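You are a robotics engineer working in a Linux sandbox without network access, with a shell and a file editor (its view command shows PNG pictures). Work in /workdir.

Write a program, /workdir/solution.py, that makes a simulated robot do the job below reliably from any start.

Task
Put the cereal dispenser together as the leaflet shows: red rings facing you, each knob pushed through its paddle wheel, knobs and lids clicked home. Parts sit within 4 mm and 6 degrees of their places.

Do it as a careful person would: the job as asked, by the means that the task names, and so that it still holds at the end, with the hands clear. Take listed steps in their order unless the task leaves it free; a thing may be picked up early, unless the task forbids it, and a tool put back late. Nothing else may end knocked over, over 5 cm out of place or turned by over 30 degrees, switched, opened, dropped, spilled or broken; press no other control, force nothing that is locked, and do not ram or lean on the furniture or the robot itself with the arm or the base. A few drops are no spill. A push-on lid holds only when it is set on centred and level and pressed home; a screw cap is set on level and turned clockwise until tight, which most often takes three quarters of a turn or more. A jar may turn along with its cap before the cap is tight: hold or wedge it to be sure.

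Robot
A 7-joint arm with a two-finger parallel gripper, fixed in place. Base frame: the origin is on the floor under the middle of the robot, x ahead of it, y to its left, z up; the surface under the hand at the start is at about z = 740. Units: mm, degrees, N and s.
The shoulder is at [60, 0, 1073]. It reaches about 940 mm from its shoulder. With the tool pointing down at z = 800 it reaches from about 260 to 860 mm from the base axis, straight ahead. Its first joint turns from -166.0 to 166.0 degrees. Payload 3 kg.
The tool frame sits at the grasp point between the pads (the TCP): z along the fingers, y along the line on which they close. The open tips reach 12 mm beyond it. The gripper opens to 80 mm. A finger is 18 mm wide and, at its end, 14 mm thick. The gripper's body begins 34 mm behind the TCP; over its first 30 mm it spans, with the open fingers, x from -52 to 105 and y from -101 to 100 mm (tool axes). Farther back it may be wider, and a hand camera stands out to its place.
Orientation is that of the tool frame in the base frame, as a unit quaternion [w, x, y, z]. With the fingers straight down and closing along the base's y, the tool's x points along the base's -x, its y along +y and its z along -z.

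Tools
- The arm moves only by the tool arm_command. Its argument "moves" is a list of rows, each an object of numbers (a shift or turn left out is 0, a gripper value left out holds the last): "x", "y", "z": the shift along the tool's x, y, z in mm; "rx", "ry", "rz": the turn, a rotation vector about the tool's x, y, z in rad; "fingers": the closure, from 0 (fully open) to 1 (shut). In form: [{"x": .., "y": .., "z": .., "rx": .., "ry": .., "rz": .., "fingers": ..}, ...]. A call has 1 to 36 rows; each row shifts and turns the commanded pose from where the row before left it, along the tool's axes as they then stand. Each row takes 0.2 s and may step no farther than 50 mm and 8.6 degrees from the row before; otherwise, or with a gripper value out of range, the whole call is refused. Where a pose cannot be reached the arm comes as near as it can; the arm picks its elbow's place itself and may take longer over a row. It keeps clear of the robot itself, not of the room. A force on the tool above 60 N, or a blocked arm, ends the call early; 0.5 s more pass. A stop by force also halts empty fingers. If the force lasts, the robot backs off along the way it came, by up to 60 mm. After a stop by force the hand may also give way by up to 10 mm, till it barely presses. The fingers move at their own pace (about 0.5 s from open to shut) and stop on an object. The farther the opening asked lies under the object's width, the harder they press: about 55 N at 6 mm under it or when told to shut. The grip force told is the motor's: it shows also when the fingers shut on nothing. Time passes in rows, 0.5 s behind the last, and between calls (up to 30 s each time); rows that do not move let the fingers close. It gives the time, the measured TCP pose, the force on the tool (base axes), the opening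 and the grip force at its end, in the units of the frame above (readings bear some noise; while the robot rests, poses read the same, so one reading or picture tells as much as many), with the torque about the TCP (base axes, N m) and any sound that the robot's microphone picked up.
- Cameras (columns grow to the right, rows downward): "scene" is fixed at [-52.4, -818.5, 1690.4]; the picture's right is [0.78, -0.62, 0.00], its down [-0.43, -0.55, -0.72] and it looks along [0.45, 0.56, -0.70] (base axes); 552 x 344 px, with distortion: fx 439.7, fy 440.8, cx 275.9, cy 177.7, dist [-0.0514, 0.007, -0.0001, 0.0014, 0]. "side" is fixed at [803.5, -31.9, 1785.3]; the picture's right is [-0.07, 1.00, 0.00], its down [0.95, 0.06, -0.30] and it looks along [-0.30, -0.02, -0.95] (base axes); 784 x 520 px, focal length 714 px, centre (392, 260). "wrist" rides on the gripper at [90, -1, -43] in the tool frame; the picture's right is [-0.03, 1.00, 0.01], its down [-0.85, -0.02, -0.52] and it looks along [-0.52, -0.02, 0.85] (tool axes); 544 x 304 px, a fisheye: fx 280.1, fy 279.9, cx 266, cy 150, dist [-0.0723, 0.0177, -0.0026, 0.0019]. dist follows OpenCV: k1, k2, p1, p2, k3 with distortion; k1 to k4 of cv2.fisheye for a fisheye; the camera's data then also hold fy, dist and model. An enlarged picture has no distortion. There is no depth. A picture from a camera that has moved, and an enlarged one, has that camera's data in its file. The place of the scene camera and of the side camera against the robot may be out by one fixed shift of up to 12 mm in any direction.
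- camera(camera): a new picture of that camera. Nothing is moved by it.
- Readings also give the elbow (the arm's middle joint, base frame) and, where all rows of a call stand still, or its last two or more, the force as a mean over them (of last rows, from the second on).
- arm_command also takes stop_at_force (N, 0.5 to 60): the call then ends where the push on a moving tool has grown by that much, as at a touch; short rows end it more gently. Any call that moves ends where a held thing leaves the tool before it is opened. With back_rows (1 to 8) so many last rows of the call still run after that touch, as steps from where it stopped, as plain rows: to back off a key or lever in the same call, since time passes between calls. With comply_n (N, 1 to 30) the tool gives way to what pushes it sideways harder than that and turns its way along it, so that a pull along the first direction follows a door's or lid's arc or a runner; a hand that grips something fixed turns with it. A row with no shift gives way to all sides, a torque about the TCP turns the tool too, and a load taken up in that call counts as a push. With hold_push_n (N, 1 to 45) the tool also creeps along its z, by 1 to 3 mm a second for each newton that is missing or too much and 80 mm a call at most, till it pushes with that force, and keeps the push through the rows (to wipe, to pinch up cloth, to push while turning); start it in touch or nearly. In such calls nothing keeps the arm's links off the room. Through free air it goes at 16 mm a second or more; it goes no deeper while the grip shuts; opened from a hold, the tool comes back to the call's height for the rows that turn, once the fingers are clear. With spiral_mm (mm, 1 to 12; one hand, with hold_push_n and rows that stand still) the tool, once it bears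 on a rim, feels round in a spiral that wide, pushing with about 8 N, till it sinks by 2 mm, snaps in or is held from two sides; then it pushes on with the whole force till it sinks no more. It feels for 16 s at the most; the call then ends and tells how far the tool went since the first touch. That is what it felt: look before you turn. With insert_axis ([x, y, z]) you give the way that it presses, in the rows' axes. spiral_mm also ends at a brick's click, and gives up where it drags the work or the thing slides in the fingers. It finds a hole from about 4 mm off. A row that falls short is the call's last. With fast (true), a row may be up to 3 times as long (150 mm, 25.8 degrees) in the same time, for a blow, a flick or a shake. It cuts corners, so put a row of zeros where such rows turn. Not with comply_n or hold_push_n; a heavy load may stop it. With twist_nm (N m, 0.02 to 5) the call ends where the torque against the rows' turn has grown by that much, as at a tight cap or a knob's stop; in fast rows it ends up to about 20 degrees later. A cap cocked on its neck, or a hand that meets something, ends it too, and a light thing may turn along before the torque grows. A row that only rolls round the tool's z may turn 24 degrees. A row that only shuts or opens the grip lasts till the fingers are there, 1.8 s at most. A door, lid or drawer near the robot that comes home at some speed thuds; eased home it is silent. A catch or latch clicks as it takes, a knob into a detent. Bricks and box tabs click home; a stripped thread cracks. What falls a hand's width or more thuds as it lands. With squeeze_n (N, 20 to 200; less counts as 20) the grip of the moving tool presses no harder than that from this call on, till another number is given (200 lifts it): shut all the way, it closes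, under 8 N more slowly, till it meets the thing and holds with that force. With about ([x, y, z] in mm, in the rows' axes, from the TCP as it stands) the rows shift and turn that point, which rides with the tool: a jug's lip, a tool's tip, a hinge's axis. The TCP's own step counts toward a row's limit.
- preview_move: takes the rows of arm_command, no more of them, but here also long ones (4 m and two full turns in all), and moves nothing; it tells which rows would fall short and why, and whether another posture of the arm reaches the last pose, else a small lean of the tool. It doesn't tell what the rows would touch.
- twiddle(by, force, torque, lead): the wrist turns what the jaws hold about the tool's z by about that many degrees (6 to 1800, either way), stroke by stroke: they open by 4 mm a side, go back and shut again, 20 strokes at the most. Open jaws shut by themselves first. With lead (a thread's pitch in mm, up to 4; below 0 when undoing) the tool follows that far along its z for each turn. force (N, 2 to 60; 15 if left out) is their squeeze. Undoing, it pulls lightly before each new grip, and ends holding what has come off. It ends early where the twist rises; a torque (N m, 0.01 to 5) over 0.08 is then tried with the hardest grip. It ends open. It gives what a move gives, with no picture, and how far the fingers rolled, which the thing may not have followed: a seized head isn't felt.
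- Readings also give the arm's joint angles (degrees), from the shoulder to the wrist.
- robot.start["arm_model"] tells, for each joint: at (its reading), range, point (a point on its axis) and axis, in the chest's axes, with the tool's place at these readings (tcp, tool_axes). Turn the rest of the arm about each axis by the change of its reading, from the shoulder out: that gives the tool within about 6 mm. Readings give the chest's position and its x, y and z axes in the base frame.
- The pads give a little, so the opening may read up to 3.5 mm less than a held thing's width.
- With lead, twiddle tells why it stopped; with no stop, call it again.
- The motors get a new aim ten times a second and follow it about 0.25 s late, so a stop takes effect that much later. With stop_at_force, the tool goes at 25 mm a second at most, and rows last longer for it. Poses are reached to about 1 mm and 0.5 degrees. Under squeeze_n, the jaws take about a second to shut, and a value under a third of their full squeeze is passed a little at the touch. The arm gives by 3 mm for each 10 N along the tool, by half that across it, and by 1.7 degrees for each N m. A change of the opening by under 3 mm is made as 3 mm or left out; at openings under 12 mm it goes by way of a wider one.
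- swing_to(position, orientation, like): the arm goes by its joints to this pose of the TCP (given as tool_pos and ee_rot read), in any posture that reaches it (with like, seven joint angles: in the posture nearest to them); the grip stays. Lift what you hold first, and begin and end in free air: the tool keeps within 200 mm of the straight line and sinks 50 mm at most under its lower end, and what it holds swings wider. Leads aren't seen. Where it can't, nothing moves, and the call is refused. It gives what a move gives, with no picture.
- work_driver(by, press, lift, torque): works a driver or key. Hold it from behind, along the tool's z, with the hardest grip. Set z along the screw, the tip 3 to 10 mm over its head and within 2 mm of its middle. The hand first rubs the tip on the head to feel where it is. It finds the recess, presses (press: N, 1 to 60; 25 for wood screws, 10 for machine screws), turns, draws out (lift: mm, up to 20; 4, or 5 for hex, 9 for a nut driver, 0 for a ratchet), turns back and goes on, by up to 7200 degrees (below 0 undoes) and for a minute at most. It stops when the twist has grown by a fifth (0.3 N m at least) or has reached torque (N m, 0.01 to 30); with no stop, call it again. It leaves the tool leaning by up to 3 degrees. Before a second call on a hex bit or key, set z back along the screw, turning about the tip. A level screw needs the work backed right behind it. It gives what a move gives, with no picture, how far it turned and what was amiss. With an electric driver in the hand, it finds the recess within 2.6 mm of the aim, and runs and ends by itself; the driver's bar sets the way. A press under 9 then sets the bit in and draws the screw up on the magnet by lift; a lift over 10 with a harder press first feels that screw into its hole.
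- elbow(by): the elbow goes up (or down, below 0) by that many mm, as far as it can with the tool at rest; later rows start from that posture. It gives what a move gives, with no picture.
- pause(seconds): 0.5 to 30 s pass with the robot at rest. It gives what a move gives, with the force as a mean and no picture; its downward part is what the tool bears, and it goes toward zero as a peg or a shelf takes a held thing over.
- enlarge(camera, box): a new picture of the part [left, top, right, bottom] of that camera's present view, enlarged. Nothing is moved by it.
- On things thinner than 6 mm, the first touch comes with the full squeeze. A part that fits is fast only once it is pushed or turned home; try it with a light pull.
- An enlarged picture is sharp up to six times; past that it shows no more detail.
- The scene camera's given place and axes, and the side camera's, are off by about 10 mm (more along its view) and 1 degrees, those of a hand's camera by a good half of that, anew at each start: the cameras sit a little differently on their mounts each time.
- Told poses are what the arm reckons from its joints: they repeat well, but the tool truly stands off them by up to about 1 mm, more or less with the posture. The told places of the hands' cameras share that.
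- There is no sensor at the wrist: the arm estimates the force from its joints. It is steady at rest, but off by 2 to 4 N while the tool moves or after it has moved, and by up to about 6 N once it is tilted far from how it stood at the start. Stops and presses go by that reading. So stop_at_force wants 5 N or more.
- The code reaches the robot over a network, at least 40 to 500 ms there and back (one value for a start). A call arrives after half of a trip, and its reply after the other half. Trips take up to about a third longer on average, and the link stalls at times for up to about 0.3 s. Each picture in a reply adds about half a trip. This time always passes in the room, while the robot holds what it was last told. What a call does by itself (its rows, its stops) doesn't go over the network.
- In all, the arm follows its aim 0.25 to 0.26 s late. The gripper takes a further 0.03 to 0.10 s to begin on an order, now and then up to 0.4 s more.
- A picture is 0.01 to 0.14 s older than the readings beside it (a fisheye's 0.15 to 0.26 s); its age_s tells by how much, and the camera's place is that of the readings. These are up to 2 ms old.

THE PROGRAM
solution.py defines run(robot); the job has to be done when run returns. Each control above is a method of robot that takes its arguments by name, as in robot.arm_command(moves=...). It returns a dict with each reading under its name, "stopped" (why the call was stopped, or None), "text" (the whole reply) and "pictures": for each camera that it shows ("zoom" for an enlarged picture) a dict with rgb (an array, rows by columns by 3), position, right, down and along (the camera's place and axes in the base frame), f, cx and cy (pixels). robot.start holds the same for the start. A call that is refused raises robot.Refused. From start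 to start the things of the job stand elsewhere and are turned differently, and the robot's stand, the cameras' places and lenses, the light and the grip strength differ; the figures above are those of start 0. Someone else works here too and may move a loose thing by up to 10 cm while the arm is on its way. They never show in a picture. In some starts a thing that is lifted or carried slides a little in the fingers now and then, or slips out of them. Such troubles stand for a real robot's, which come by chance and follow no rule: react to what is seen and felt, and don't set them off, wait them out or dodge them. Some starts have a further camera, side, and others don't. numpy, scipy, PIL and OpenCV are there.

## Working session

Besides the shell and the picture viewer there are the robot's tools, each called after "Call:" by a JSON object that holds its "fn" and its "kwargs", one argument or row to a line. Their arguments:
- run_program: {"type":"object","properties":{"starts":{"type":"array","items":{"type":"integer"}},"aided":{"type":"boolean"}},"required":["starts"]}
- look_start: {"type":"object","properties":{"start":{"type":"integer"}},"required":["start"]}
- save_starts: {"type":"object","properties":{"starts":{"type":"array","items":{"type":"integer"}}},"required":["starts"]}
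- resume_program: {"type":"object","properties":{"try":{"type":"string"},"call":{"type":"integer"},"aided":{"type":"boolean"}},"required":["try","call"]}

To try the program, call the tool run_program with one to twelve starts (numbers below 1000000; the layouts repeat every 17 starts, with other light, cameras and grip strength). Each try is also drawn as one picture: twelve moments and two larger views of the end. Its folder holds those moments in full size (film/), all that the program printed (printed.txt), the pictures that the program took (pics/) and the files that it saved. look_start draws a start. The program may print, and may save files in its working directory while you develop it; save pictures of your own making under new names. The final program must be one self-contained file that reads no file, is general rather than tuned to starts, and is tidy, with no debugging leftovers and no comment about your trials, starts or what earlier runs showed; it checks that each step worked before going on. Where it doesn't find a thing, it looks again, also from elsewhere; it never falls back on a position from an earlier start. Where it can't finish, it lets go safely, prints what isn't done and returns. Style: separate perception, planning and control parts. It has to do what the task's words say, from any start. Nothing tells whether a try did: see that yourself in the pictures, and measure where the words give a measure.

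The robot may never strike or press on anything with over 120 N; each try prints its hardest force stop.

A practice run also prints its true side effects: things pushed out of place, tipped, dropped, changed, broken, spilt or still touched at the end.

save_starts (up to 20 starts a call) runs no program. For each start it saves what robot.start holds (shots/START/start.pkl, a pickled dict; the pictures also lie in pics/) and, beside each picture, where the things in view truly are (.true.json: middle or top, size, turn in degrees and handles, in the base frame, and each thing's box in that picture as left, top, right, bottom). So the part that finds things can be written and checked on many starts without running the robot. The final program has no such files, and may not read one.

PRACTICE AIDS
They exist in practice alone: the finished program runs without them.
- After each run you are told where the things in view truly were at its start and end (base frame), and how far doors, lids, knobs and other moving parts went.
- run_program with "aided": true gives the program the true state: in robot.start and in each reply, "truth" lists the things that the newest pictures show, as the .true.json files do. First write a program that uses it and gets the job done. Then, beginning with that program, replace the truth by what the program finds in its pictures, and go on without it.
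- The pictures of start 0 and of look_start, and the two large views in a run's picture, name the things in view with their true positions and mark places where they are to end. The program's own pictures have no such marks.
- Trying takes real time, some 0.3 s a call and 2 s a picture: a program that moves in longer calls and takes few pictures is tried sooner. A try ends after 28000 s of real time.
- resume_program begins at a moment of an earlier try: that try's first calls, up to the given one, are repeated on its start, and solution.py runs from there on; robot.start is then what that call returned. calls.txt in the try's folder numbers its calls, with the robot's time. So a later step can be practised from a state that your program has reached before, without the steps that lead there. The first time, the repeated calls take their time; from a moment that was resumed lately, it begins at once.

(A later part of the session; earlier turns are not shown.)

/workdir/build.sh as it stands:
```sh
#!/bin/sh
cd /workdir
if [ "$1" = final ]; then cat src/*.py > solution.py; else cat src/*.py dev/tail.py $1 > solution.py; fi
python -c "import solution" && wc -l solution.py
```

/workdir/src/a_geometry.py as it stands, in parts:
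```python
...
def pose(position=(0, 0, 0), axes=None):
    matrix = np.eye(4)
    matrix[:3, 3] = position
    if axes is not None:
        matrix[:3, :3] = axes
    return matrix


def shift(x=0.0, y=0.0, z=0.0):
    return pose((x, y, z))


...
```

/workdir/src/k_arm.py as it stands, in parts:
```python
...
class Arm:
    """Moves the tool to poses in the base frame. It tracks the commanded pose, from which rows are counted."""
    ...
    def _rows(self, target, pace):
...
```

Call:
{"fn": "run_program", "kwargs": {
  "starts": [102,105,108,109,110,112,115,116,117,118]
}}

```text
start 102: the program ran to its end; ended at 1465 s after 719 calls; force stops 0; side effects: none; picture: runs/036_start102/film.png
truly, at the start (base frame, mm): dispenser stand middle [599.0, -103.0, 798.0], turned -96.0 degrees; crumb tray middle [417.0, -48.0, 749.0], turned 80.0 degrees; chute middle [417.0, 179.0, 770.0], turned -95.0 degrees; paddle wheel middle [549.0, 245.0, 770.0], turned 87.0 degrees; clear hopper middle [658.0, 156.0, 808.0], turned -23.0 degrees; chute middle [461.0, 256.0, 770.0], turned -74.0 degrees; paddle wheel middle [544.0, 165.0, 770.0], turned 87.0 degrees; clear hopper middle [669.0, 302.0, 808.0], turned 43.0 degrees; wing knob middle [389.0, -242.0, 748.0], turned -118.0 degrees; square lid middle [595.0, -340.0, 757.0], turned -96.0 degrees; wing knob middle [317.0, -316.0, 748.0], turned -92.0 degrees; square lid middle [425.0, -344.0, 757.0], turned -105.0 degrees
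truly, at the end (base frame, mm): dispenser stand middle [599.0, -103.0, 798.0], turned -96.0 degrees; crumb tray middle [587.0, -103.0, 765.0], turned 84.0 degrees; chute middle [608.0, -47.0, 865.0], turned -96.0 degrees; paddle wheel middle [596.0, -160.0, 882.0], turned 84.0 degrees; clear hopper middle [595.0, -159.0, 956.0], turned -95.0 degrees; chute middle [595.0, -159.0, 865.0], turned -96.0 degrees; paddle wheel middle [609.0, -47.0, 882.0], turned 84.0 degrees; clear hopper middle [449.0, -106.0, 794.0], turned 107.0 degrees; wing knob middle [577.0, -158.0, 882.0], turned -96.0 degrees; square lid middle [595.0, -340.0, 757.0], turned -96.0 degrees; wing knob middle [590.0, -45.0, 882.0], turned -96.0 degrees; square lid middle [425.0, -344.0, 757.0], turned -105.0 degrees
Setback: the paddle wheel slipped out of the fingers.
Setback: the paddle wheel is not where it was.
Setback: the hopper slipped out of the fingers.
Setback: the arm was stopped on its way.
Setback: the arm was stopped on its way.
Setback: the arm was stopped on its way.
Setback: the arm was stopped on its way.
Setback: the arm was stopped on its way.
Setback: the arm was stopped on its way.
Setback: the arm was stopped on its way.
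Not done: hopper (left), lid (left), lid (right).

start 105: the program ran to its end; ended at 766 s after 480 calls; force stops 0; side effects: none; picture: runs/036_start105/film.png
truly, at the start (base frame, mm): dispenser stand middle [745.0, -10.0, 800.0], turned 76.0 degrees; crumb tray middle [574.0, 90.0, 751.0], turned -83.0 degrees; chute middle [508.0, 280.0, 773.0], turned -85.0 degrees; paddle wheel middle [680.0, 363.0, 773.0], turned 103.0 degrees; clear hopper middle [884.0, 381.0, 810.0], turned 92.0 degrees; chute middle [587.0, 455.0, 773.0], turned -113.0 degrees; paddle wheel middle [698.0, 285.0, 773.0], turned 103.0 degrees; clear hopper middle [754.0, 470.0, 810.0], turned 110.0 degrees; wing knob middle [540.0, -87.0, 750.0], turned -105.0 degrees; square lid middle [718.0, -282.0, 759.0], turned 37.0 degrees; wing knob middle [554.0, -171.0, 750.0], turned -109.0 degrees; square lid middle [448.0, -233.0, 759.0], turned 172.0 degrees; thumb nut middle [405.0, -335.0, 752.0], turned -90.0 degrees; thumb nut middle [512.0, -433.0, 752.0], turned -100.0 degrees; axle keeper middle [460.0, -522.0, 760.0], turned -90.0 degrees; axle keeper middle [443.0, -576.0, 760.0], turned -94.0 degrees
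truly, at the end (base frame, mm): dispenser stand middle [744.0, -10.0, 800.0], turned -104.0 degrees; crumb tray middle [734.0, -8.0, 768.0], turned -104.0 degrees; chute middle [733.0, -65.0, 869.0], turned -104.0 degrees; paddle wheel middle [760.0, 44.0, 885.0], turned 76.0 degrees; clear hopper middle [761.0, 45.0, 960.0], turned -13.0 degrees; chute middle [761.0, 44.0, 869.0], turned -104.0 degrees; paddle wheel middle [734.0, -65.0, 885.0], turned 76.0 degrees; clear hopper middle [732.0, -64.0, 960.0], turned -14.0 degrees; wing knob middle [743.0, 48.0, 886.0], turned -104.0 degrees; square lid middle [761.0, 45.0, 1037.0], turned 77.0 degrees; wing knob middle [715.0, -61.0, 886.0], turned -104.0 degrees; square lid middle [732.0, -64.0, 1037.0], turned -104.0 degrees
The dispenser is put together.

start 108: the program ran to its end; ended at 822 s after 471 calls; force stops 0; side effects: none; picture: runs/036_start108/film.png
truly, at the start (base frame, mm): dispenser stand middle [701.0, -6.0, 788.0], turned -99.0 degrees; crumb tray middle [521.0, 13.0, 743.0], turned -72.0 degrees; chute middle [498.0, 170.0, 763.0], turned -74.0 degrees; paddle wheel middle [600.0, 409.0, 763.0], turned 102.0 degrees; clear hopper middle [866.0, 278.0, 798.0], turned -139.0 degrees; chute middle [484.0, 317.0, 763.0], turned -91.0 degrees; paddle wheel middle [609.0, 334.0, 763.0], turned 99.0 degrees; clear hopper middle [698.0, 351.0, 798.0], turned 102.0 degrees; wing knob middle [466.0, -126.0, 742.0], turned -79.0 degrees; square lid middle [702.0, -242.0, 750.0], turned 125.0 degrees; wing knob middle [459.0, -241.0, 742.0], turned -67.0 degrees; square lid middle [592.0, -194.0, 750.0], turned 167.0 degrees; wheel rest middle [608.0, 372.0, 741.0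], turned -78.0 degrees
truly, at the end (base frame, mm): dispenser stand middle [701.0, -6.0, 788.0], turned -99.0 degrees; crumb tray middle [691.0, -5.0, 758.0], turned -99.0 degrees; chute middle [695.0, -58.0, 852.0], turned -99.0 degrees; paddle wheel middle [711.0, 46.0, 867.0], turned 81.0 degrees; clear hopper middle [710.0, 46.0, 936.0], turned 171.0 degrees; chute middle [711.0, 46.0, 852.0], turned -99.0 degrees; paddle wheel middle [696.0, -58.0, 867.0], turned 81.0 degrees; clear hopper middle [696.0, -57.0, 936.0], turned 81.0 degrees; wing knob middle [694.0, 49.0, 868.0], turned -99.0 degrees; square lid middle [696.0, -57.0, 1008.0], turned 171.0 degrees; wing knob middle [678.0, -55.0, 868.0], turned -99.0 degrees; square lid middle [710.0, 46.0, 1008.0], turned 171.0 degrees
The dispenser is put together.

start 109: the program ran to its end; ended at 825 s after 448 calls; force stops 0; side effects: none; picture: runs/036_start109/film.png
truly, at the start (base frame, mm): dispenser stand middle [736.0, 99.0, 804.0], turned -107.0 degrees; crumb tray middle [542.0, 179.0, 753.0], turned -98.0 degrees; chute middle [546.0, 341.0, 775.0], turned -88.0 degrees; paddle wheel middle [727.0, 381.0, 775.0], turned 58.0 degrees; clear hopper middle [894.0, 298.0, 815.0], turned 8.0 degrees; chute middle [585.0, 488.0, 775.0], turned -96.0 degrees; paddle wheel middle [681.0, 310.0, 775.0], turned 58.0 degrees; clear hopper middle [798.0, 493.0, 815.0], turned 159.0 degrees; wing knob middle [517.0, -5.0, 752.0], turned -117.0 degrees; square lid middle [757.0, -226.0, 761.0], turned 165.0 degrees; wing knob middle [501.0, -131.0, 752.0], turned -97.0 degrees; square lid middle [634.0, -158.0, 761.0], turned -89.0 degrees
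truly, at the end (base frame, mm): dispenser stand middle [736.0, 99.0, 804.0], turned -107.0 degrees; crumb tray middle [725.0, 102.0, 770.0], turned -107.0 degrees; chute middle [720.0, 42.0, 876.0], turned -107.0 degrees; paddle wheel middle [721.0, 41.0, 894.0], turned 73.0 degrees; clear hopper middle [720.0, 42.0, 972.0], turned -17.0 degrees; chute middle [756.0, 154.0, 876.0], turned -107.0 degrees; paddle wheel middle [757.0, 154.0, 894.0], turned 73.0 degrees; clear hopper middle [757.0, 154.0, 972.0], turned 73.0 degrees; wing knob middle [738.0, 160.0, 894.0], turned -107.0 degrees; square lid middle [720.0, 42.0, 1054.0], turned 163.0 degrees; wing knob middle [702.0, 48.0, 894.0], turned -107.0 degrees; square lid middle [757.0, 154.0, 1054.0], turned -107.0 degrees
The dispenser is put together.

start 110: the program ran to its end; ended at 915 s after 497 calls; force stops 0; side effects: none; picture: runs/036_start110/film.png
truly, at the start (base frame, mm): dispenser stand middle [564.0, 233.0, 793.0], turned -81.0 degrees; crumb tray middle [381.0, 252.0, 741.0], turned -86.0 degrees; chute middle [273.0, 449.0, 764.0], turned -77.0 degrees; paddle wheel middle [395.0, 522.0, 764.0], turned 97.0 degrees; clear hopper middle [759.0, 535.0, 804.0], turned -175.0 degrees; chute middle [336.0, 637.0, 764.0], turned -81.0 degrees; paddle wheel middle [405.0, 437.0, 764.0], turned 97.0 degrees; clear hopper middle [526.0, 621.0, 804.0], turned -4.0 degrees; wing knob middle [403.0, 80.0, 740.0], turned -41.0 degrees; square lid middle [670.0, 3.0, 750.0], turned 98.0 degrees; wing knob middle [477.0, 11.0, 740.0], turned -63.0 degrees; square lid middle [532.0, -50.0, 750.0], turned -133.0 degrees; wheel rest middle [400.0, 479.0, 739.0], turned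 -83.0 degrees
truly, at the end (base frame, mm): dispenser stand middle [565.0, 233.0, 793.0], turned -80.0 degrees; crumb tray middle [554.0, 230.0, 759.0], turned -80.0 degrees; chute middle [578.0, 175.0, 865.0], turned -80.0 degrees; paddle wheel middle [579.0, 175.0, 883.0], turned 100.0 degrees; clear hopper middle [558.0, 292.0, 962.0], turned 102.0 degrees; chute middle [558.0, 292.0, 865.0], turned -78.0 degrees; paddle wheel middle [559.0, 293.0, 883.0], turned 102.0 degrees; clear hopper middle [578.0, 175.0, 962.0], turned -80.0 degrees; wing knob middle [559.0, 172.0, 883.0], turned -80.0 degrees; square lid middle [578.0, 175.0, 1044.0], turned -170.0 degrees; wing knob middle [539.0, 288.0, 883.0], turned -78.0 degrees; square lid middle [558.0, 292.0, 1044.0], turned -78.0 degrees
The dispenser is put together.

start 112: the program ran to its end; ended at 932 s after 490 calls; force stops 0; side effects: none; picture: runs/036_start112/film.png
truly, at the start (base frame, mm): dispenser stand middle [672.0, 229.0, 803.0], turned -121.0 degrees; crumb tray middle [440.0, 262.0, 753.0], turned -64.0 degrees; chute middle [497.0, 478.0, 774.0], turned -92.0 degrees; paddle wheel middle [566.0, 562.0, 774.0], turned 135.0 degrees; clear hopper middle [436.0, 633.0, 813.0], turned -60.0 degrees; chute middle [364.0, 477.0, 774.0], turned -76.0 degrees; paddle wheel middle [625.0, 504.0, 774.0], turned -44.0 degrees; clear hopper middle [737.0, 494.0, 813.0], turned 84.0 degrees; wing knob middle [479.0, 69.0, 752.0], turned -94.0 degrees; square lid middle [746.0, -14.0, 761.0], turned -18.0 degrees; wing knob middle [582.0, -26.0, 752.0], turned -100.0 degrees; square lid middle [509.0, -117.0, 761.0], turned 160.0 degrees; wheel rest middle [595.0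, 533.0, 750.0], turned -45.0 degrees
truly, at the end (base frame, mm): dispenser stand middle [675.0, 227.0, 803.0], turned -120.0 degrees; crumb tray middle [665.0, 233.0, 769.0], turned -120.0 degrees; chute middle [706.0, 276.0, 872.0], turned -120.0 degrees; paddle wheel middle [648.0, 176.0, 890.0], turned 59.0 degrees; clear hopper middle [648.0, 175.0, 966.0], turned -121.0 degrees; chute middle [648.0, 176.0, 872.0], turned -121.0 degrees; paddle wheel middle [707.0, 276.0, 890.0], turned -120.0 degrees; clear hopper middle [706.0, 276.0, 966.0], turned -30.0 degrees; wing knob middle [690.0, 286.0, 890.0], turned -120.0 degrees; square lid middle [648.0, 175.0, 1045.0], turned 59.0 degrees; wing knob middle [632.0, 186.0, 890.0], turned -121.0 degrees; square lid middle [706.0, 276.0, 1045.0], turned 150.0 degrees
Setback: the lid slipped out of the fingers.
The dispenser is put together.

start 115: the program ran to its end; ended at 1780 s after 867 calls; force stops 0; side effects: none; picture: runs/036_start115/film.png
truly, at the start (base frame, mm): dispenser stand middle [595.0, 79.0, 796.0], turned -96.0 degrees; crumb tray middle [415.0, 160.0, 746.0], turned -106.0 degrees; chute middle [381.0, 323.0, 768.0], turned -76.0 degrees; paddle wheel middle [546.0, 411.0, 768.0], turned 59.0 degrees; clear hopper middle [695.0, 354.0, 806.0], turned -107.0 degrees; chute middle [430.0, 454.0, 768.0], turned -70.0 degrees; paddle wheel middle [505.0, 341.0, 768.0], turned 59.0 degrees; clear hopper middle [695.0, 492.0, 806.0], turned -22.0 degrees; wing knob middle [428.0, -50.0, 745.0], turned -55.0 degrees; square lid middle [616.0, -175.0, 755.0], turned -155.0 degrees; wing knob middle [405.0, -146.0, 745.0], turned -82.0 degrees; square lid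 middle [420.0, -243.0, 755.0], turned 22.0 degrees; leaflet middle [834.0, -177.0, 866.0], turned -94.0 degrees
truly, at the end (base frame, mm): dispenser stand middle [595.0, 79.0, 796.0], turned -95.0 degrees; crumb tray middle [584.0, 80.0, 763.0], turned 85.0 degrees; chute middle [592.0, 23.0, 864.0], turned -95.0 degrees; paddle wheel middle [604.0, 136.0, 881.0], turned 85.0 degrees; clear hopper middle [592.0, 23.0, 956.0], turned -95.0 degrees; chute middle [603.0, 136.0, 864.0], turned -95.0 degrees; paddle wheel middle [592.0, 23.0, 881.0], turned 85.0 degrees; clear hopper middle [602.0, 135.0, 956.0], turned -95.0 degrees; wing knob middle [574.0, 25.0, 881.0], turned -95.0 degrees; square lid middle [592.0, 23.0, 1033.0], turned -5.0 degrees; wing knob middle [585.0, 138.0, 881.0], turned -95.0 degrees; square lid middle [602.0, 135.0, 1033.0], turned 85.0 degrees
Setback: the crumb tray is not where it was.
Setback: the chute slipped out of the fingers.
Setback: the chute slipped out of the fingers.
The dispenser is put together.

start 116: the program ran to its end; ended at 761 s after 473 calls; force stops 0; side effects: none; picture: runs/036_start116/film.png
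truly, at the start (base frame, mm): dispenser stand middle [779.0, 70.0, 792.0], turned 107.0 degrees; crumb tray middle [591.0, 107.0, 746.0], turned -70.0 degrees; chute middle [468.0, 296.0, 766.0], turned -93.0 degrees; paddle wheel middle [576.0, 376.0, 766.0], turned 84.0 degrees; clear hopper middle [765.0, 296.0, 802.0], turned -28.0 degrees; chute middle [446.0, 381.0, 766.0], turned -128.0 degrees; paddle wheel middle [568.0, 300.0, 766.0], turned -97.0 degrees; clear hopper middle [749.0, 452.0, 802.0], turned 29.0 degrees; wing knob middle [569.0, -49.0, 745.0], turned -90.0 degrees; square lid middle [825.0, -150.0, 754.0], turned -71.0 degrees; wing knob middle [588.0, -152.0, 745.0], turned -78.0 degrees; square lid middle [699.0, -138.0, 754.0], turned -68.0 degrees; wheel rest middle [572.0, 338.0, 744.0], turned -96.0 degrees
truly, at the end (base frame, mm): dispenser stand middle [784.0, 72.0, 792.0], turned -72.0 degrees; crumb tray middle [774.0, 69.0, 761.0], turned -72.0 degrees; chute middle [803.0, 22.0, 857.0], turned -74.0 degrees; paddle wheel middle [803.0, 22.0, 873.0], turned -74.0 degrees; clear hopper middle [803.0, 22.0, 943.0], turned -74.0 degrees; chute middle [770.0, 124.0, 857.0], turned -72.0 degrees; paddle wheel middle [770.0, 124.0, 873.0], turned 108.0 degrees; clear hopper middle [770.0, 123.0, 943.0], turned -72.0 degrees; wing knob middle [753.0, 118.0, 873.0], turned -72.0 degrees; square lid middle [803.0, 22.0, 1016.0], turned -74.0 degrees; wing knob middle [786.0, 17.0, 873.0], turned -74.0 degrees; square lid middle [770.0, 123.0, 1016.0], turned 18.0 degrees
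The dispenser is put together.

start 117: the program ran to its end; ended at 1285 s after 777 calls; force stops 0; side effects: none; picture: runs/036_start117/film.png
truly, at the start (base frame, mm): dispenser stand middle [521.0, 123.0, 803.0], turned 99.0 degrees; crumb tray middle [364.0, 135.0, 758.0], turned -85.0 degrees; chute middle [352.0, 370.0, 778.0], turned -66.0 degrees; paddle wheel middle [452.0, 414.0, 778.0], turned -101.0 degrees; clear hopper middle [559.0, 398.0, 812.0], turned -69.0 degrees; chute middle [343.0, 496.0, 778.0], turned -54.0 degrees; paddle wheel middle [437.0, 341.0, 778.0], turned 75.0 degrees; clear hopper middle [501.0, 535.0, 812.0], turned 89.0 degrees; wing knob middle [340.0, -6.0, 757.0], turned -71.0 degrees; square lid middle [545.0, -144.0, 765.0], turned -49.0 degrees; wing knob middle [393.0, -105.0, 757.0], turned -108.0 degrees; square lid middle [387.0, -227.0, 765.0], turned -130.0 degrees; wheel rest middle [444.0, 377.0, 756.0], turned -101.0 degrees
truly, at the end (base frame, mm): dispenser stand middle [522.0, 123.0, 803.0], turned -81.0 degrees; crumb tray middle [513.0, 122.0, 773.0], turned -81.0 degrees; chute middle [532.0, 72.0, 866.0], turned -81.0 degrees; paddle wheel middle [518.0, 175.0, 882.0], turned -82.0 degrees; clear hopper middle [343.0, 496.0, 812.0], turned -59.0 degrees; chute middle [517.0, 175.0, 866.0], turned -82.0 degrees; paddle wheel middle [532.0, 72.0, 882.0], turned -81.0 degrees; clear hopper middle [501.0, 535.0, 812.0], turned 89.0 degrees; wing knob middle [340.0, -27.0, 757.0], turned -119.0 degrees; square lid middle [545.0, -144.0, 765.0], turned -49.0 degrees; wing knob middle [501.0, 172.0, 882.0], turned -82.0 degrees; square lid middle [387.0, -227.0, 765.0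], turned -130.0 degrees
Setback: the paddle wheel does not go into its seat.
Setback: the arm was stopped on its way.
Setback: the arm was stopped on its way.
Setback: the arm was stopped on its way.
Setback: the arm was stopped on its way.
Setback: the arm was stopped on its way.
Setback: the arm was stopped on its way.
Setback: the arm was stopped on its way.
Not done: wing knob (right), hopper (right), hopper (left), lid (left), lid (right).

start 118: the program ran to its end; ended at 1088 s after 606 calls; force stops 0; side effects: none; picture: runs/036_start118/film.png
truly, at the start (base frame, mm): dispenser stand middle [563.0, -120.0, 802.0], turned -98.0 degrees; crumb tray middle [391.0, -66.0, 750.0], turned -91.0 degrees; chute middle [359.0, 114.0, 773.0], turned -103.0 degrees; paddle wheel middle [520.0, 216.0, 773.0], turned -125.0 degrees; clear hopper middle [655.0, 153.0, 813.0], turned -97.0 degrees; chute middle [380.0, 244.0, 773.0], turned -91.0 degrees; paddle wheel middle [469.0, 147.0, 773.0], turned -124.0 degrees; clear hopper middle [704.0, 285.0, 813.0], turned -23.0 degrees; wing knob middle [368.0, -232.0, 749.0], turned -102.0 degrees; square lid middle [563.0, -384.0, 758.0], turned 170.0 degrees; wing knob middle [406.0, -310.0, 749.0], turned -90.0 degrees; square lid middle [359.0, -406.0, 758.0], turned -94.0 degrees; thumb nut middle [320.0, -516.0, 749.0], turned -56.0 degrees; thumb nut middle [396.0, -518.0, 749.0], turned -121.0 degrees; long roller middle [470.0, -597.0, 768.0], turned 82.0 degrees; axle keeper middle [353.0, -632.0, 759.0], turned -130.0 degrees
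truly, at the end (base frame, mm): dispenser stand middle [563.0, -120.0, 802.0], turned -98.0 degrees; crumb tray middle [551.0, -119.0, 767.0], turned -98.0 degrees; chute middle [574.0, -61.0, 875.0], turned -98.0 degrees; paddle wheel middle [575.0, -61.0, 893.0], turned -98.0 degrees; clear hopper middle [558.0, -181.0, 973.0], turned -98.0 degrees; chute middle [557.0, -181.0, 875.0], turned -98.0 degrees; paddle wheel middle [558.0, -181.0, 893.0], turned 82.0 degrees; clear hopper middle [575.0, -61.0, 973.0], turned -98.0 degrees; wing knob middle [555.0, -58.0, 894.0], turned -98.0 degrees; square lid middle [558.0, -181.0, 1056.0], turned 172.0 degrees; wing knob middle [538.0, -178.0, 894.0], turned -98.0 degrees; square lid middle [575.0, -61.0, 1056.0], turned -8.0 degrees
Setback: the wing knob slipped out of the fingers.
The dispenser is put together.
```

```bash
cd /workdir && cp -r src old/src_036 && for r in 102 117; do echo "--- $r"; grep -n -m1 -B22 -A14 'the arm was stopped' runs/036_start$r/log.txt | cut -c1-215; done
```

```text
--- 102
541-    o143 hopper* sup 0.59 [ 0.   0.   0.3  0.1 -0.1  0. ] at [ 595.4 -158.9  904.8] -5.5
542-    o144 hopper* sup 0.54 [-4.5  0.2 -0.1  0.1  7.6  0.1] at [ 584.1 -157.8  906.4] -5.6
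543-  677 t1379 hold_at/creep arm_c stop8 [599.4, -117.4, 1022.4] F [-1.2, -0.9, 1.6] w 3.1  
544-  678 t1382 lower/set_in arm_c stop12 comp3 [600.4, -117.1, 1005.8] F [-2.5, -0.6, 8.2] w 3.1  
545-  679 t1384 fit_hopper/release arm_c  [600.3, -117.1, 1005.8] F [-0.8, -1.4, 1.9] w 16.9  
546-  680 t1385 install/back_off arm_c  [599.5, -117.3, 1042.1] F [-2.2, 1.1, -0.8] w 16.9  
547-  681 t1386 hover/travel arm_c  [599.6, -117.5, 1072.1] F [-1.2, -1.6, -0.1] w 16.9  
548-  682 t1387 travel/swing swing  [601.1, -117.2, 1090.4] F [-1.9, -1.0, -0.5] w 16.9  
549-  683 t1389 install arm_c  [601.1, -117.1, 1090.9] F [-2.0, -0.6, -0.8] w 79.9  
550-    o145 hopper sup 0.57 [-0.3  0.8  0.3  0.3  0.2  0.1] at [ 595.1 -158.6  889. ] -5.4
551-== hopper 1
552-  686 t1396 fetch/pick arm_c  [601.1, -117.1, 1090.8] F [-2.1, -0.7, -0.8] w 79.9  
553-  687 t1400 travel/swing swing  [393.2, -118.9, 943.3] F [0.5, -0.4, 1.5] w 79.9 q3=48 
554-  688 t1403 hover/travel arm_c stop12 [393.9, -118.0, 883.8] F [-0.6, -0.9, 0.9] w 79.9 q3=51 
555-    o146 hopper sup 0.42 [-0.2 -0.8  0.  -0.5 -0.1  0.1] at [ 389.4 -128.3  774.8] -6.1
556-  691 t1406 fetch/pick arm_c  [393.7, -118.0, 883.8] F [-0.8, -0.7, 1.0] w 64.1 q3=51 
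557-  692 t1409 pick/creep arm_c stop8 [393.5, -119.4, 839.3] F [-0.3, -1.1, 1.3] w 64.1 q3=46 
558-    o147 hopper sup 0.44 [-0.3 -0.6 -3.2 -0.4 -0.1  0.1] at [ 386.6 -129.8  774.2] -5.7
559-  695 t1415 fetch/pick arm_c stop8 [402.4, -121.3, 801.1] F [-1.3, -1.4, 2.2] w 64.1  
560-  696 t1417 fetch/pick arm_c  [402.2, -121.4, 801.2] F [-1.7, -1.3, 2.3] w 56.3  
561-  697 t1419 pick/back_off arm_c  [403.0, -121.8, 846.3] F [0.0, -0.3, -1.4] w 56.3 q3=64 
562-  698 t1422 hover/travel arm_c  [402.7, -121.2, 984.8] F [-0.9, -1.8, 0.2] w 56.3 q3=125 out of reach, approached as far as the arm can: row 5 (row 5: joint 5, 6 at
563:!! SETBACK hover/travel the arm was stopped on its way
564-  699 t1423 empty_hand/back_off arm_c  [402.7, -120.9, 986.7] F [-0.4, -0.6, -0.4] w 56.3 q3=125 out of reach, approached as far as the arm can: row 1 (row 1: joint 5, 6 at
565-!! SETBACK empty_hand/back_off the arm was stopped on its way
566-  700 t1425 hover/travel arm_c  [402.5, -120.9, 989.4] F [-1.4, -1.2, -1.0] w 56.3 q3=127 out of reach, approached as far as the arm can: row 1 (row 1: joint 5, 6 at
567-!! SETBACK hover/travel the arm was stopped on its way
568-  701 t1426 empty_hand/back_off arm_c  [402.7, -121.1, 991.1] F [-2.2, -1.5, -2.0] w 56.3 q3=129 out of reach, approached as far as the arm can: row 1 (row 1: joint 5, 6 at
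569-!! SETBACK empty_hand/back_off the arm was stopped on its way
570-  702 t1428 hover/travel arm_c  [402.4, -121.2, 992.7] F [-1.5, -0.8, -1.9] w 56.3 q3=129 out of reach, approached as far as the arm can: row 1 (row 1: joint 5, 6 at
571-!! SETBACK hover/travel the arm was stopped on its way
572-  703 t1430 empty_hand/back_off arm_c  [402.2, -120.9, 994.8] F [-1.5, -0.7, -1.6] w 56.3 q3=131 out of reach, approached as far as the arm can: row 1 (row 1: joint 5, 6 at
573-!! SETBACK empty_hand/back_off the arm was stopped on its way
574-  704 t1432 hover/travel arm_c  [402.4, -120.7, 996.7] F [-1.1, -0.8, -1.7] w 56.3 q3=132 out of reach, approached as far as the arm can: row 1 (row 1: joint 5, 6 at
575-!! SETBACK hover/travel the arm was stopped on its way
576-  705 t1433 empty_hand/back_off arm_c  [402.0, -120.5, 998.3] F [-0.6, -1.0, -1.7] w 56.3 q3=133 out of reach, approached as far as the arm can: row 1 (row 1: joint 5, 6 at
577-!! SETBACK empty_hand/back_off the arm was stopped on its way
--- 117
364-    o101 wing knob sup 0.76 [-0.1 -0.1 -0.   0.   0.  -0. ] at [314.3 -15.  758.8] 18.9
365-  451 t734 fetch/pick arm_c stop8 [343.5, -5.0, 764.5] F [1.3, 0.3, -1.0] w 18.8  
366-  452 t735 fetch/pick arm_c  [343.5, -5.1, 764.7] F [1.4, 0.3, -0.6] w 5.8  
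367-  453 t736 pick/back_off arm_c  [342.8, -4.7, 809.4] F [1.5, 0.2, -0.7] w 5.8  
368-  454 t738 travel/swing swing  [342.5, -29.4, 824.3] F [1.0, 0.4, -1.4] w 5.8  
369-    o102 wing knob* sup 0.65 [ 0.6  0.5  0.3  1.3 -0.1 -0.6] at [314.3 -14.7 817.7] -26.7
370-    o103 wing knob* sup 0.75 [ 0.2  0.8  0.8  2.5  1.1 -0.7] at [314.3 -14.7 817.8] -26.3
371-  457 t741 put_down/creep arm_c stop8 [342.3, -29.7, 794.4] F [1.1, 0.4, -0.9] w 5.8  
372-  458 t745 fetch/put_down arm_c stop9 [343.4, -30.2, 764.2] F [1.5, -0.1, -0.5] w 5.8  stopped in row 13: the force on the tool changed by as much as was asked; t
373-  459 t746 put_down/release arm_c  [343.4, -30.2, 764.4] F [1.7, 0.2, 0.8] w 18.8  
374-  460 t747 put_down/back_off arm_c  [350.5, -36.2, 802.4] F [0.8, 1.2, -0.4] w 18.8  
375-  461 t748 install/fetch arm_c  [350.7, -36.4, 802.7] F [0.8, 0.7, -0.8] w 80.0  
376-  462 t751 travel/swing swing  [247.4, 143.2, 1166.5] F [2.1, 0.1, 0.2] w 80.0  
377-  465 t755 travel/swing swing  [365.3, -11.9, 1015.4] F [2.5, 1.0, -0.7] w 80.0  
378-    o105 wing knob sup 0.72 [-0.  0.  0.  0.  0.  0.] at [316.4 -14.5 758.8] -28.6
379-   id wing knob True lie 0 lean 0 floor 1
380-  468 t760 fetch/pick arm_c  [365.8, -11.3, 1015.4] F [1.8, 1.0, -0.5] w 80.0  
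381-  469 t764 travel/swing swing  [368.4, -17.1, 908.9] F [1.0, 0.0, 0.2] w 80.0 q3=-54 
382-  470 t767 hover/travel arm_c stop12 [342.6, -15.9, 849.3] F [1.1, 0.8, -1.0] w 80.0 q3=-60 
383-    o106 wing knob sup 0.77 [ 0.4  0.  -0.4  0.   0.   0. ] at [316.7 -14.6 758.4] -28.5
384-  473 t770 fetch/pick arm_c  [343.3, -16.0, 849.4] F [1.3, 1.2, -0.6] w 49.9 q3=-60 
385-  474 t771 pick/creep arm_c stop8 [338.9, -15.6, 841.3] F [2.0, 0.8, 1.3] w 49.9 q3=-66 out of reach, approached as far as the arm can: row 3 (row 3: the arm would
386:!! SETBACK pick/creep the arm was stopped on its way
387-  475 t772 empty_hand/back_off arm_c  [339.0, -16.6, 881.0] F [1.5, -0.7, 0.1] w 49.9 q3=-60 
388-  476 t774 empty_hand arm_c  [339.3, -16.3, 1010.4] F [1.5, -0.2, -0.6] w 49.9 q3=-41 
389-  477 t775 take_stock/find_stand_again arm_c  [339.9, -16.5, 1010.2] F [1.3, 0.3, 0.2] w 80.0 q3=-42 
390-  478 t780 travel/swing swing  [379.5, 101.4, 1120.2] F [0.7, 1.6, 0.0] w 80.0  
391-    o107 stand sup 0.58 [-0.3  0.1  0.   0.   0.   0.1] at [522.3 122.4 750.3] 8.3
392-  482 t786 travel/swing swing  [261.2, 432.1, 1051.9] F [1.5, 0.0, 0.5] w 80.0  
393-  483 t789 look_at/travel arm_c stop12 [257.6, 503.7, 1052.2] F [1.8, 1.6, 0.2] w 80.0  
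394-  486 t792 look_at/travel arm_c  [261.2, 431.5, 1052.1] F [1.3, 1.9, 0.7] w 80.0  
395-  487 t794 travel/swing swing  [306.8, 417.7, 1052.5] F [1.3, 0.3, 0.3] w 80.0  
396-    o109 hopper sup 0.64 [-0.  0.  0.  0.  0. -0.] at [343.3 495.1 750.4] 30.7
397-   id hopper True lie 0 lean 0 floor 0
398-  490 t799 travel/swing swing  [384.2, 438.2, 1061.1] F [1.0, 0.2, 0.0] w 80.0  
399-  491 t802 look_at/travel arm_c stop12 [380.4, 502.7, 1060.6] F [0.3, -0.2, 0.2] w 80.0  
400-  494 t805 look_at/travel arm_c  [383.9, 438.7, 1061.1] F [0.7, 1.9, -0.2] w 80.0  
```

```bash
cd /workdir && grep -n 'out of reach' runs/036_start117/log.txt | cut -c1-150 | head -9;  grep -n '^==\|^!!' runs/036_start117/log.txt | cut -c1-100 | head -12; grep -n -m1 -B7 'does not go into' runs/036_start117/log.txt | cut -c1-200; echo; grep -n '^==\|^!!\|id hopper True' runs/036_start102/log.txt | cut -c1-100 | sed -n '8,26p';  echo; grep -h 'out of reach' runs/0[23]*/log.txt | grep -v elbow | grep -o '[a-z_]*/[a-z_]* arm_c.*F \|row [0-9]*: .*' | paste - - | sed 's/arm_c.*\[/[/; s/row [0-9]*: //' | awk '{$1=$1};1' | cut -c1-90 | awk '!s[$1 $NF int(substr($2,2)/30)]++' | head -20
```

```text
385:  474 t771 pick/creep arm_c stop8 [338.9, -15.6, 841.3] F [2.0, 0.8, 1.3] w 49.9 q3=-66 out of reach, approached as far as the arm can: row 3 (row
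424:  524 t854 pick/creep arm_c stop8 [338.9, -16.1, 841.3] F [0.5, -0.1, -0.6] w 49.9 q3=-66 out of reach, approached as far as the arm can: row 3 (r
463:  574 t940 pick/creep arm_c stop8 [339.2, -16.7, 841.9] F [0.3, 1.4, 0.2] w 49.9 q3=-66 out of reach, approached as far as the arm can: row 3 (row
502:  624 t1025 pick/creep arm_c stop8 [339.0, -17.1, 841.4] F [1.5, 0.9, -0.5] w 49.9 q3=-66 out of reach, approached as far as the arm can: row 3 (r
541:  674 t1109 pick/creep arm_c stop8 [339.3, -16.2, 842.0] F [1.6, 0.8, -0.6] w 49.9 q3=-66 out of reach, approached as far as the arm can: row 3 (r
580:  724 t1194 pick/creep arm_c stop8 [339.0, -17.5, 841.9] F [1.7, 2.0, 0.1] w 49.9 q3=-66 out of reach, approached as far as the arm can: row 3 (ro
619:  774 t1278 pick/creep arm_c stop8 [339.6, -16.9, 842.1] F [2.1, 1.0, 0.2] w 49.9 q3=-65 out of reach, approached as far as the arm can: row 3 (ro
94:== crumb tray 0
120:== chute -1
147:== chute 1
176:== paddle wheel -1
204:== paddle wheel 1
253:!! SETBACK lower/set_in the paddle wheel does not go into its seat
302:== paddle wheel 1
329:== wing knob 1
357:== wing knob -1
386:!! SETBACK pick/creep the arm was stopped on its way
418:== wing knob -1
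425:!! SETBACK pick/creep the arm was stopped on its way
246-    o65 paddle wheel* sup 0.90 [ 2.6 -0.   0.1 -0.1 -7.6  0. ] at [446.9 174.3 937.6] -171.7
247-  314 t511 lower/creep arm_c stop8 [518.4, 174.7, 964.4] F [-0.2, 1.6, -1.1] w 42.6  
248-  315 t512 hold_at/creep arm_c stop8 [518.2, 174.6, 947.6] F [0.6, 1.9, 0.1] w 42.6  
249-    o66 paddle wheel* sup 0.86 [ 0.  0.  0. -0. -0. -0.] at [518.6 174.7 927.4] -171.7
250-    o67 paddle wheel* sup 0.88 [ 2.6 -0.   0.2 -0.  -7.5  0. ] at [518.6 174.7 927.4] -171.7
251-  318 t516 lower/set_in arm_c stop12 comp3 [519.2, 174.8, 935.8] F [-0.2, 0.3, 0.3] w 42.6  stopped in row 7: the force on the tool changed by as much as was asked; th
252-  319 t526 lower/set_in arm_c hold12 spir4 [515.8, 173.7, 930.6] F [0.9, 2.0, -0.3] w 42.6  the tool went since the first touch: [-4.5, -1.2, -5.1] | stopped in row 4: it sank and bears again, or 
253:!! SETBACK lower/set_in the paddle wheel does not go into its seat

177:   id hopper True lie 0 lean 0 floor 0
182:   id hopper True lie 0 lean 0 floor -0
225:== paddle wheel -1
261:== paddle wheel 1
287:   id hopper True lie 0 lean 0 floor 0
293:!! SETBACK pick/sight the paddle wheel is not where it was
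303:   id hopper True lie 0 lean 0 floor 0
307:   id hopper True lie 0 lean 0 floor 0
330:== paddle wheel 1
354:   id hopper True lie 0 lean 0 floor 0
383:== wing knob 1
401:!! REFUSED swing_to {'position': array([ 561.7,   -7.7, 1122.9]), 'orientation': array([-0. ,  1
432:== wing knob -1
491:== hopper -1
502:!! SETBACK travel/check_hold the hopper slipped out of the fingers
511:   id hopper True lie 1 lean 18 floor 20
515:   id hopper True lie 0 lean 0 floor 0
524:== hopper -1
551:== hopper 1

pick/creep [345.1, -18.7, 813.1] F the arm wou
hover/travel [416.8, 169.3, 857.3] F joint 2, 7
hover/travel [416.8, 169.5, 856.9] F joint 2, 7 at
put_down/creep [416.7, 172.5, 856.5] F joint 2, 7 at
fetch/_p [712.7, 414.9, 923.0] F the arm is st
empty_hand/back_off [710.1, 412.9, 948.3] F the arm is st
pick/back_off [342.0, 4.9, 782.6] F the arm would
bring/travel [342.1, 4.9, 782.5] F the arm would
empty_hand/back_off [342.1, 4.9, 782.5] F the arm would
put_down/back_off [342.0, 4.7, 781.8] F the arm would
the arm would empty_hand/back_off [342.0, 4.8, 781.7] F
the arm would row 1: the arm would
joint 4, 7 at hover/travel [402.7, -121.2, 984.8] F
```

```bash
cd /workdir && cat > /tmp/x.py <<'E'

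def run(robot):
    arm=Arm(robot); print(arm.pose[:3,3],arm.joints)
    for dz in (-87,-4,60):
        r=robot.preview_move(moves=arm._rows(shift(z=dz)@arm.aim,15)); print(dz,{k:v for k,v in r.items() if k!='pictures'})
E
./build.sh /tmp/x.py
```

```text
1839 solution.py
```

Call:
{"fn": "resume_program", "kwargs": {
  "try": "036_start117",
  "call": 473
}}

```text
start 117: the program ran to its end; ended at 770 s after 3 calls; force stops 0; side effects: none; picture: runs/037_start117/film.png
truly, at the start (base frame, mm): dispenser stand middle [521.0, 123.0, 803.0], turned 99.0 degrees; crumb tray middle [364.0, 135.0, 758.0], turned -85.0 degrees; chute middle [352.0, 370.0, 778.0], turned -66.0 degrees; paddle wheel middle [452.0, 414.0, 778.0], turned -101.0 degrees; clear hopper middle [559.0, 398.0, 812.0], turned -69.0 degrees; chute middle [343.0, 496.0, 778.0], turned -54.0 degrees; paddle wheel middle [437.0, 341.0, 778.0], turned 75.0 degrees; clear hopper middle [501.0, 535.0, 812.0], turned 89.0 degrees; wing knob middle [340.0, -6.0, 757.0], turned -71.0 degrees; square lid middle [545.0, -144.0, 765.0], turned -49.0 degrees; wing knob middle [393.0, -105.0, 757.0], turned -108.0 degrees; square lid middle [387.0, -227.0, 765.0], turned -130.0 degrees; wheel rest middle [444.0, 377.0, 756.0], turned -101.0 degrees
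truly, at the end (base frame, mm): dispenser stand middle [522.0, 123.0, 803.0], turned -81.0 degrees; crumb tray middle [513.0, 122.0, 773.0], turned -81.0 degrees; chute middle [532.0, 72.0, 866.0], turned -81.0 degrees; paddle wheel middle [518.0, 175.0, 882.0], turned -82.0 degrees; clear hopper middle [343.0, 496.0, 812.0], turned -59.0 degrees; chute middle [517.0, 175.0, 866.0], turned -82.0 degrees; paddle wheel middle [532.0, 72.0, 882.0], turned -81.0 degrees; clear hopper middle [501.0, 535.0, 812.0], turned 89.0 degrees; wing knob middle [340.0, -27.0, 757.0], turned -119.0 degrees; square lid middle [545.0, -144.0, 765.0], turned -49.0 degrees; wing knob middle [501.0, 172.0, 882.0], turned -82.0 degrees; square lid middle [387.0, -227.0, 765.0], turned -130.0 degrees; thumb nut middle [438.0, -318.0, 758.0], turned -45.0 degrees; thumb nut middle [390.0, -356.0, 758.0], turned -55.0 degrees; long roller middle [527.0, -362.0, 775.0], turned 125.0 degrees; axle keeper middle [335.0, -416.0, 766.0], turned -39.0 degrees
[343.6 -16.2 849.6] [  41.5  -20.8  -60.5  173.7  -48.5   24.3 -122.9]
-87 {'stopped': None, 'text': "would fall short: row 3, 4, 5, 6 (row 3: the arm would meet the robot's body; short by 10.0 mm and 0.0 degrees; another posture of the arm reaches the last pose)", 'would fall short': "row 3, 4, 5, 6 (row 3: the arm would meet the robot's body; short by 10.0 mm and 0.0 degrees; another posture of the arm reaches the last pose)"}
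-4 {'stopped': None, 'text': 'every row is in reach', 'every row is in reach': ''}
60 {'stopped': None, 'text': 'every row is in reach', 'every row is in reach': ''}
```

Call:
{"fn": "resume_program", "kwargs": {
  "try": "036_start102",
  "call": 698
}}

```text
start 102: the program ran to its end; ended at 1420 s after 3 calls; force stops 0; side effects: none; picture: runs/038_start102/film.png
truly, at the start (base frame, mm): dispenser stand middle [599.0, -103.0, 798.0], turned -96.0 degrees; crumb tray middle [417.0, -48.0, 749.0], turned 80.0 degrees; chute middle [417.0, 179.0, 770.0], turned -95.0 degrees; paddle wheel middle [549.0, 245.0, 770.0], turned 87.0 degrees; clear hopper middle [658.0, 156.0, 808.0], turned -23.0 degrees; chute middle [461.0, 256.0, 770.0], turned -74.0 degrees; paddle wheel middle [544.0, 165.0, 770.0], turned 87.0 degrees; clear hopper middle [669.0, 302.0, 808.0], turned 43.0 degrees; wing knob middle [389.0, -242.0, 748.0], turned -118.0 degrees; square lid middle [595.0, -340.0, 757.0], turned -96.0 degrees; wing knob middle [317.0, -316.0, 748.0], turned -92.0 degrees; square lid middle [425.0, -344.0, 757.0], turned -105.0 degrees
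truly, at the end (base frame, mm): dispenser stand middle [600.0, -103.0, 798.0], turned -96.0 degrees; crumb tray middle [589.0, -103.0, 765.0], turned 84.0 degrees; chute middle [609.0, -48.0, 865.0], turned -96.0 degrees; paddle wheel middle [596.0, -159.0, 882.0], turned 84.0 degrees; clear hopper middle [595.0, -160.0, 956.0], turned -96.0 degrees; chute middle [596.0, -159.0, 865.0], turned -96.0 degrees; paddle wheel middle [610.0, -47.0, 882.0], turned 84.0 degrees; clear hopper middle [420.0, -135.0, 808.0], turned 57.0 degrees; wing knob middle [660.0, 372.0, 748.0], turned -174.0 degrees; square lid middle [595.0, -340.0, 757.0], turned -96.0 degrees; wing knob middle [591.0, -46.0, 882.0], turned -96.0 degrees; square lid middle [425.0, -344.0, 757.0], turned -105.0 degrees
[ 392.9 -118.7 1177.9] [-66.8 -59.4  31.1 147.5  39.1  75.4 110.9]
-87 {'stopped': None, 'text': 'every row is in reach', 'every row is in reach': ''}
-4 {'stopped': None, 'text': 'every row is in reach', 'every row is in reach': ''}
60 {'stopped': None, 'text': 'every row is in reach', 'every row is in reach': ''}
```

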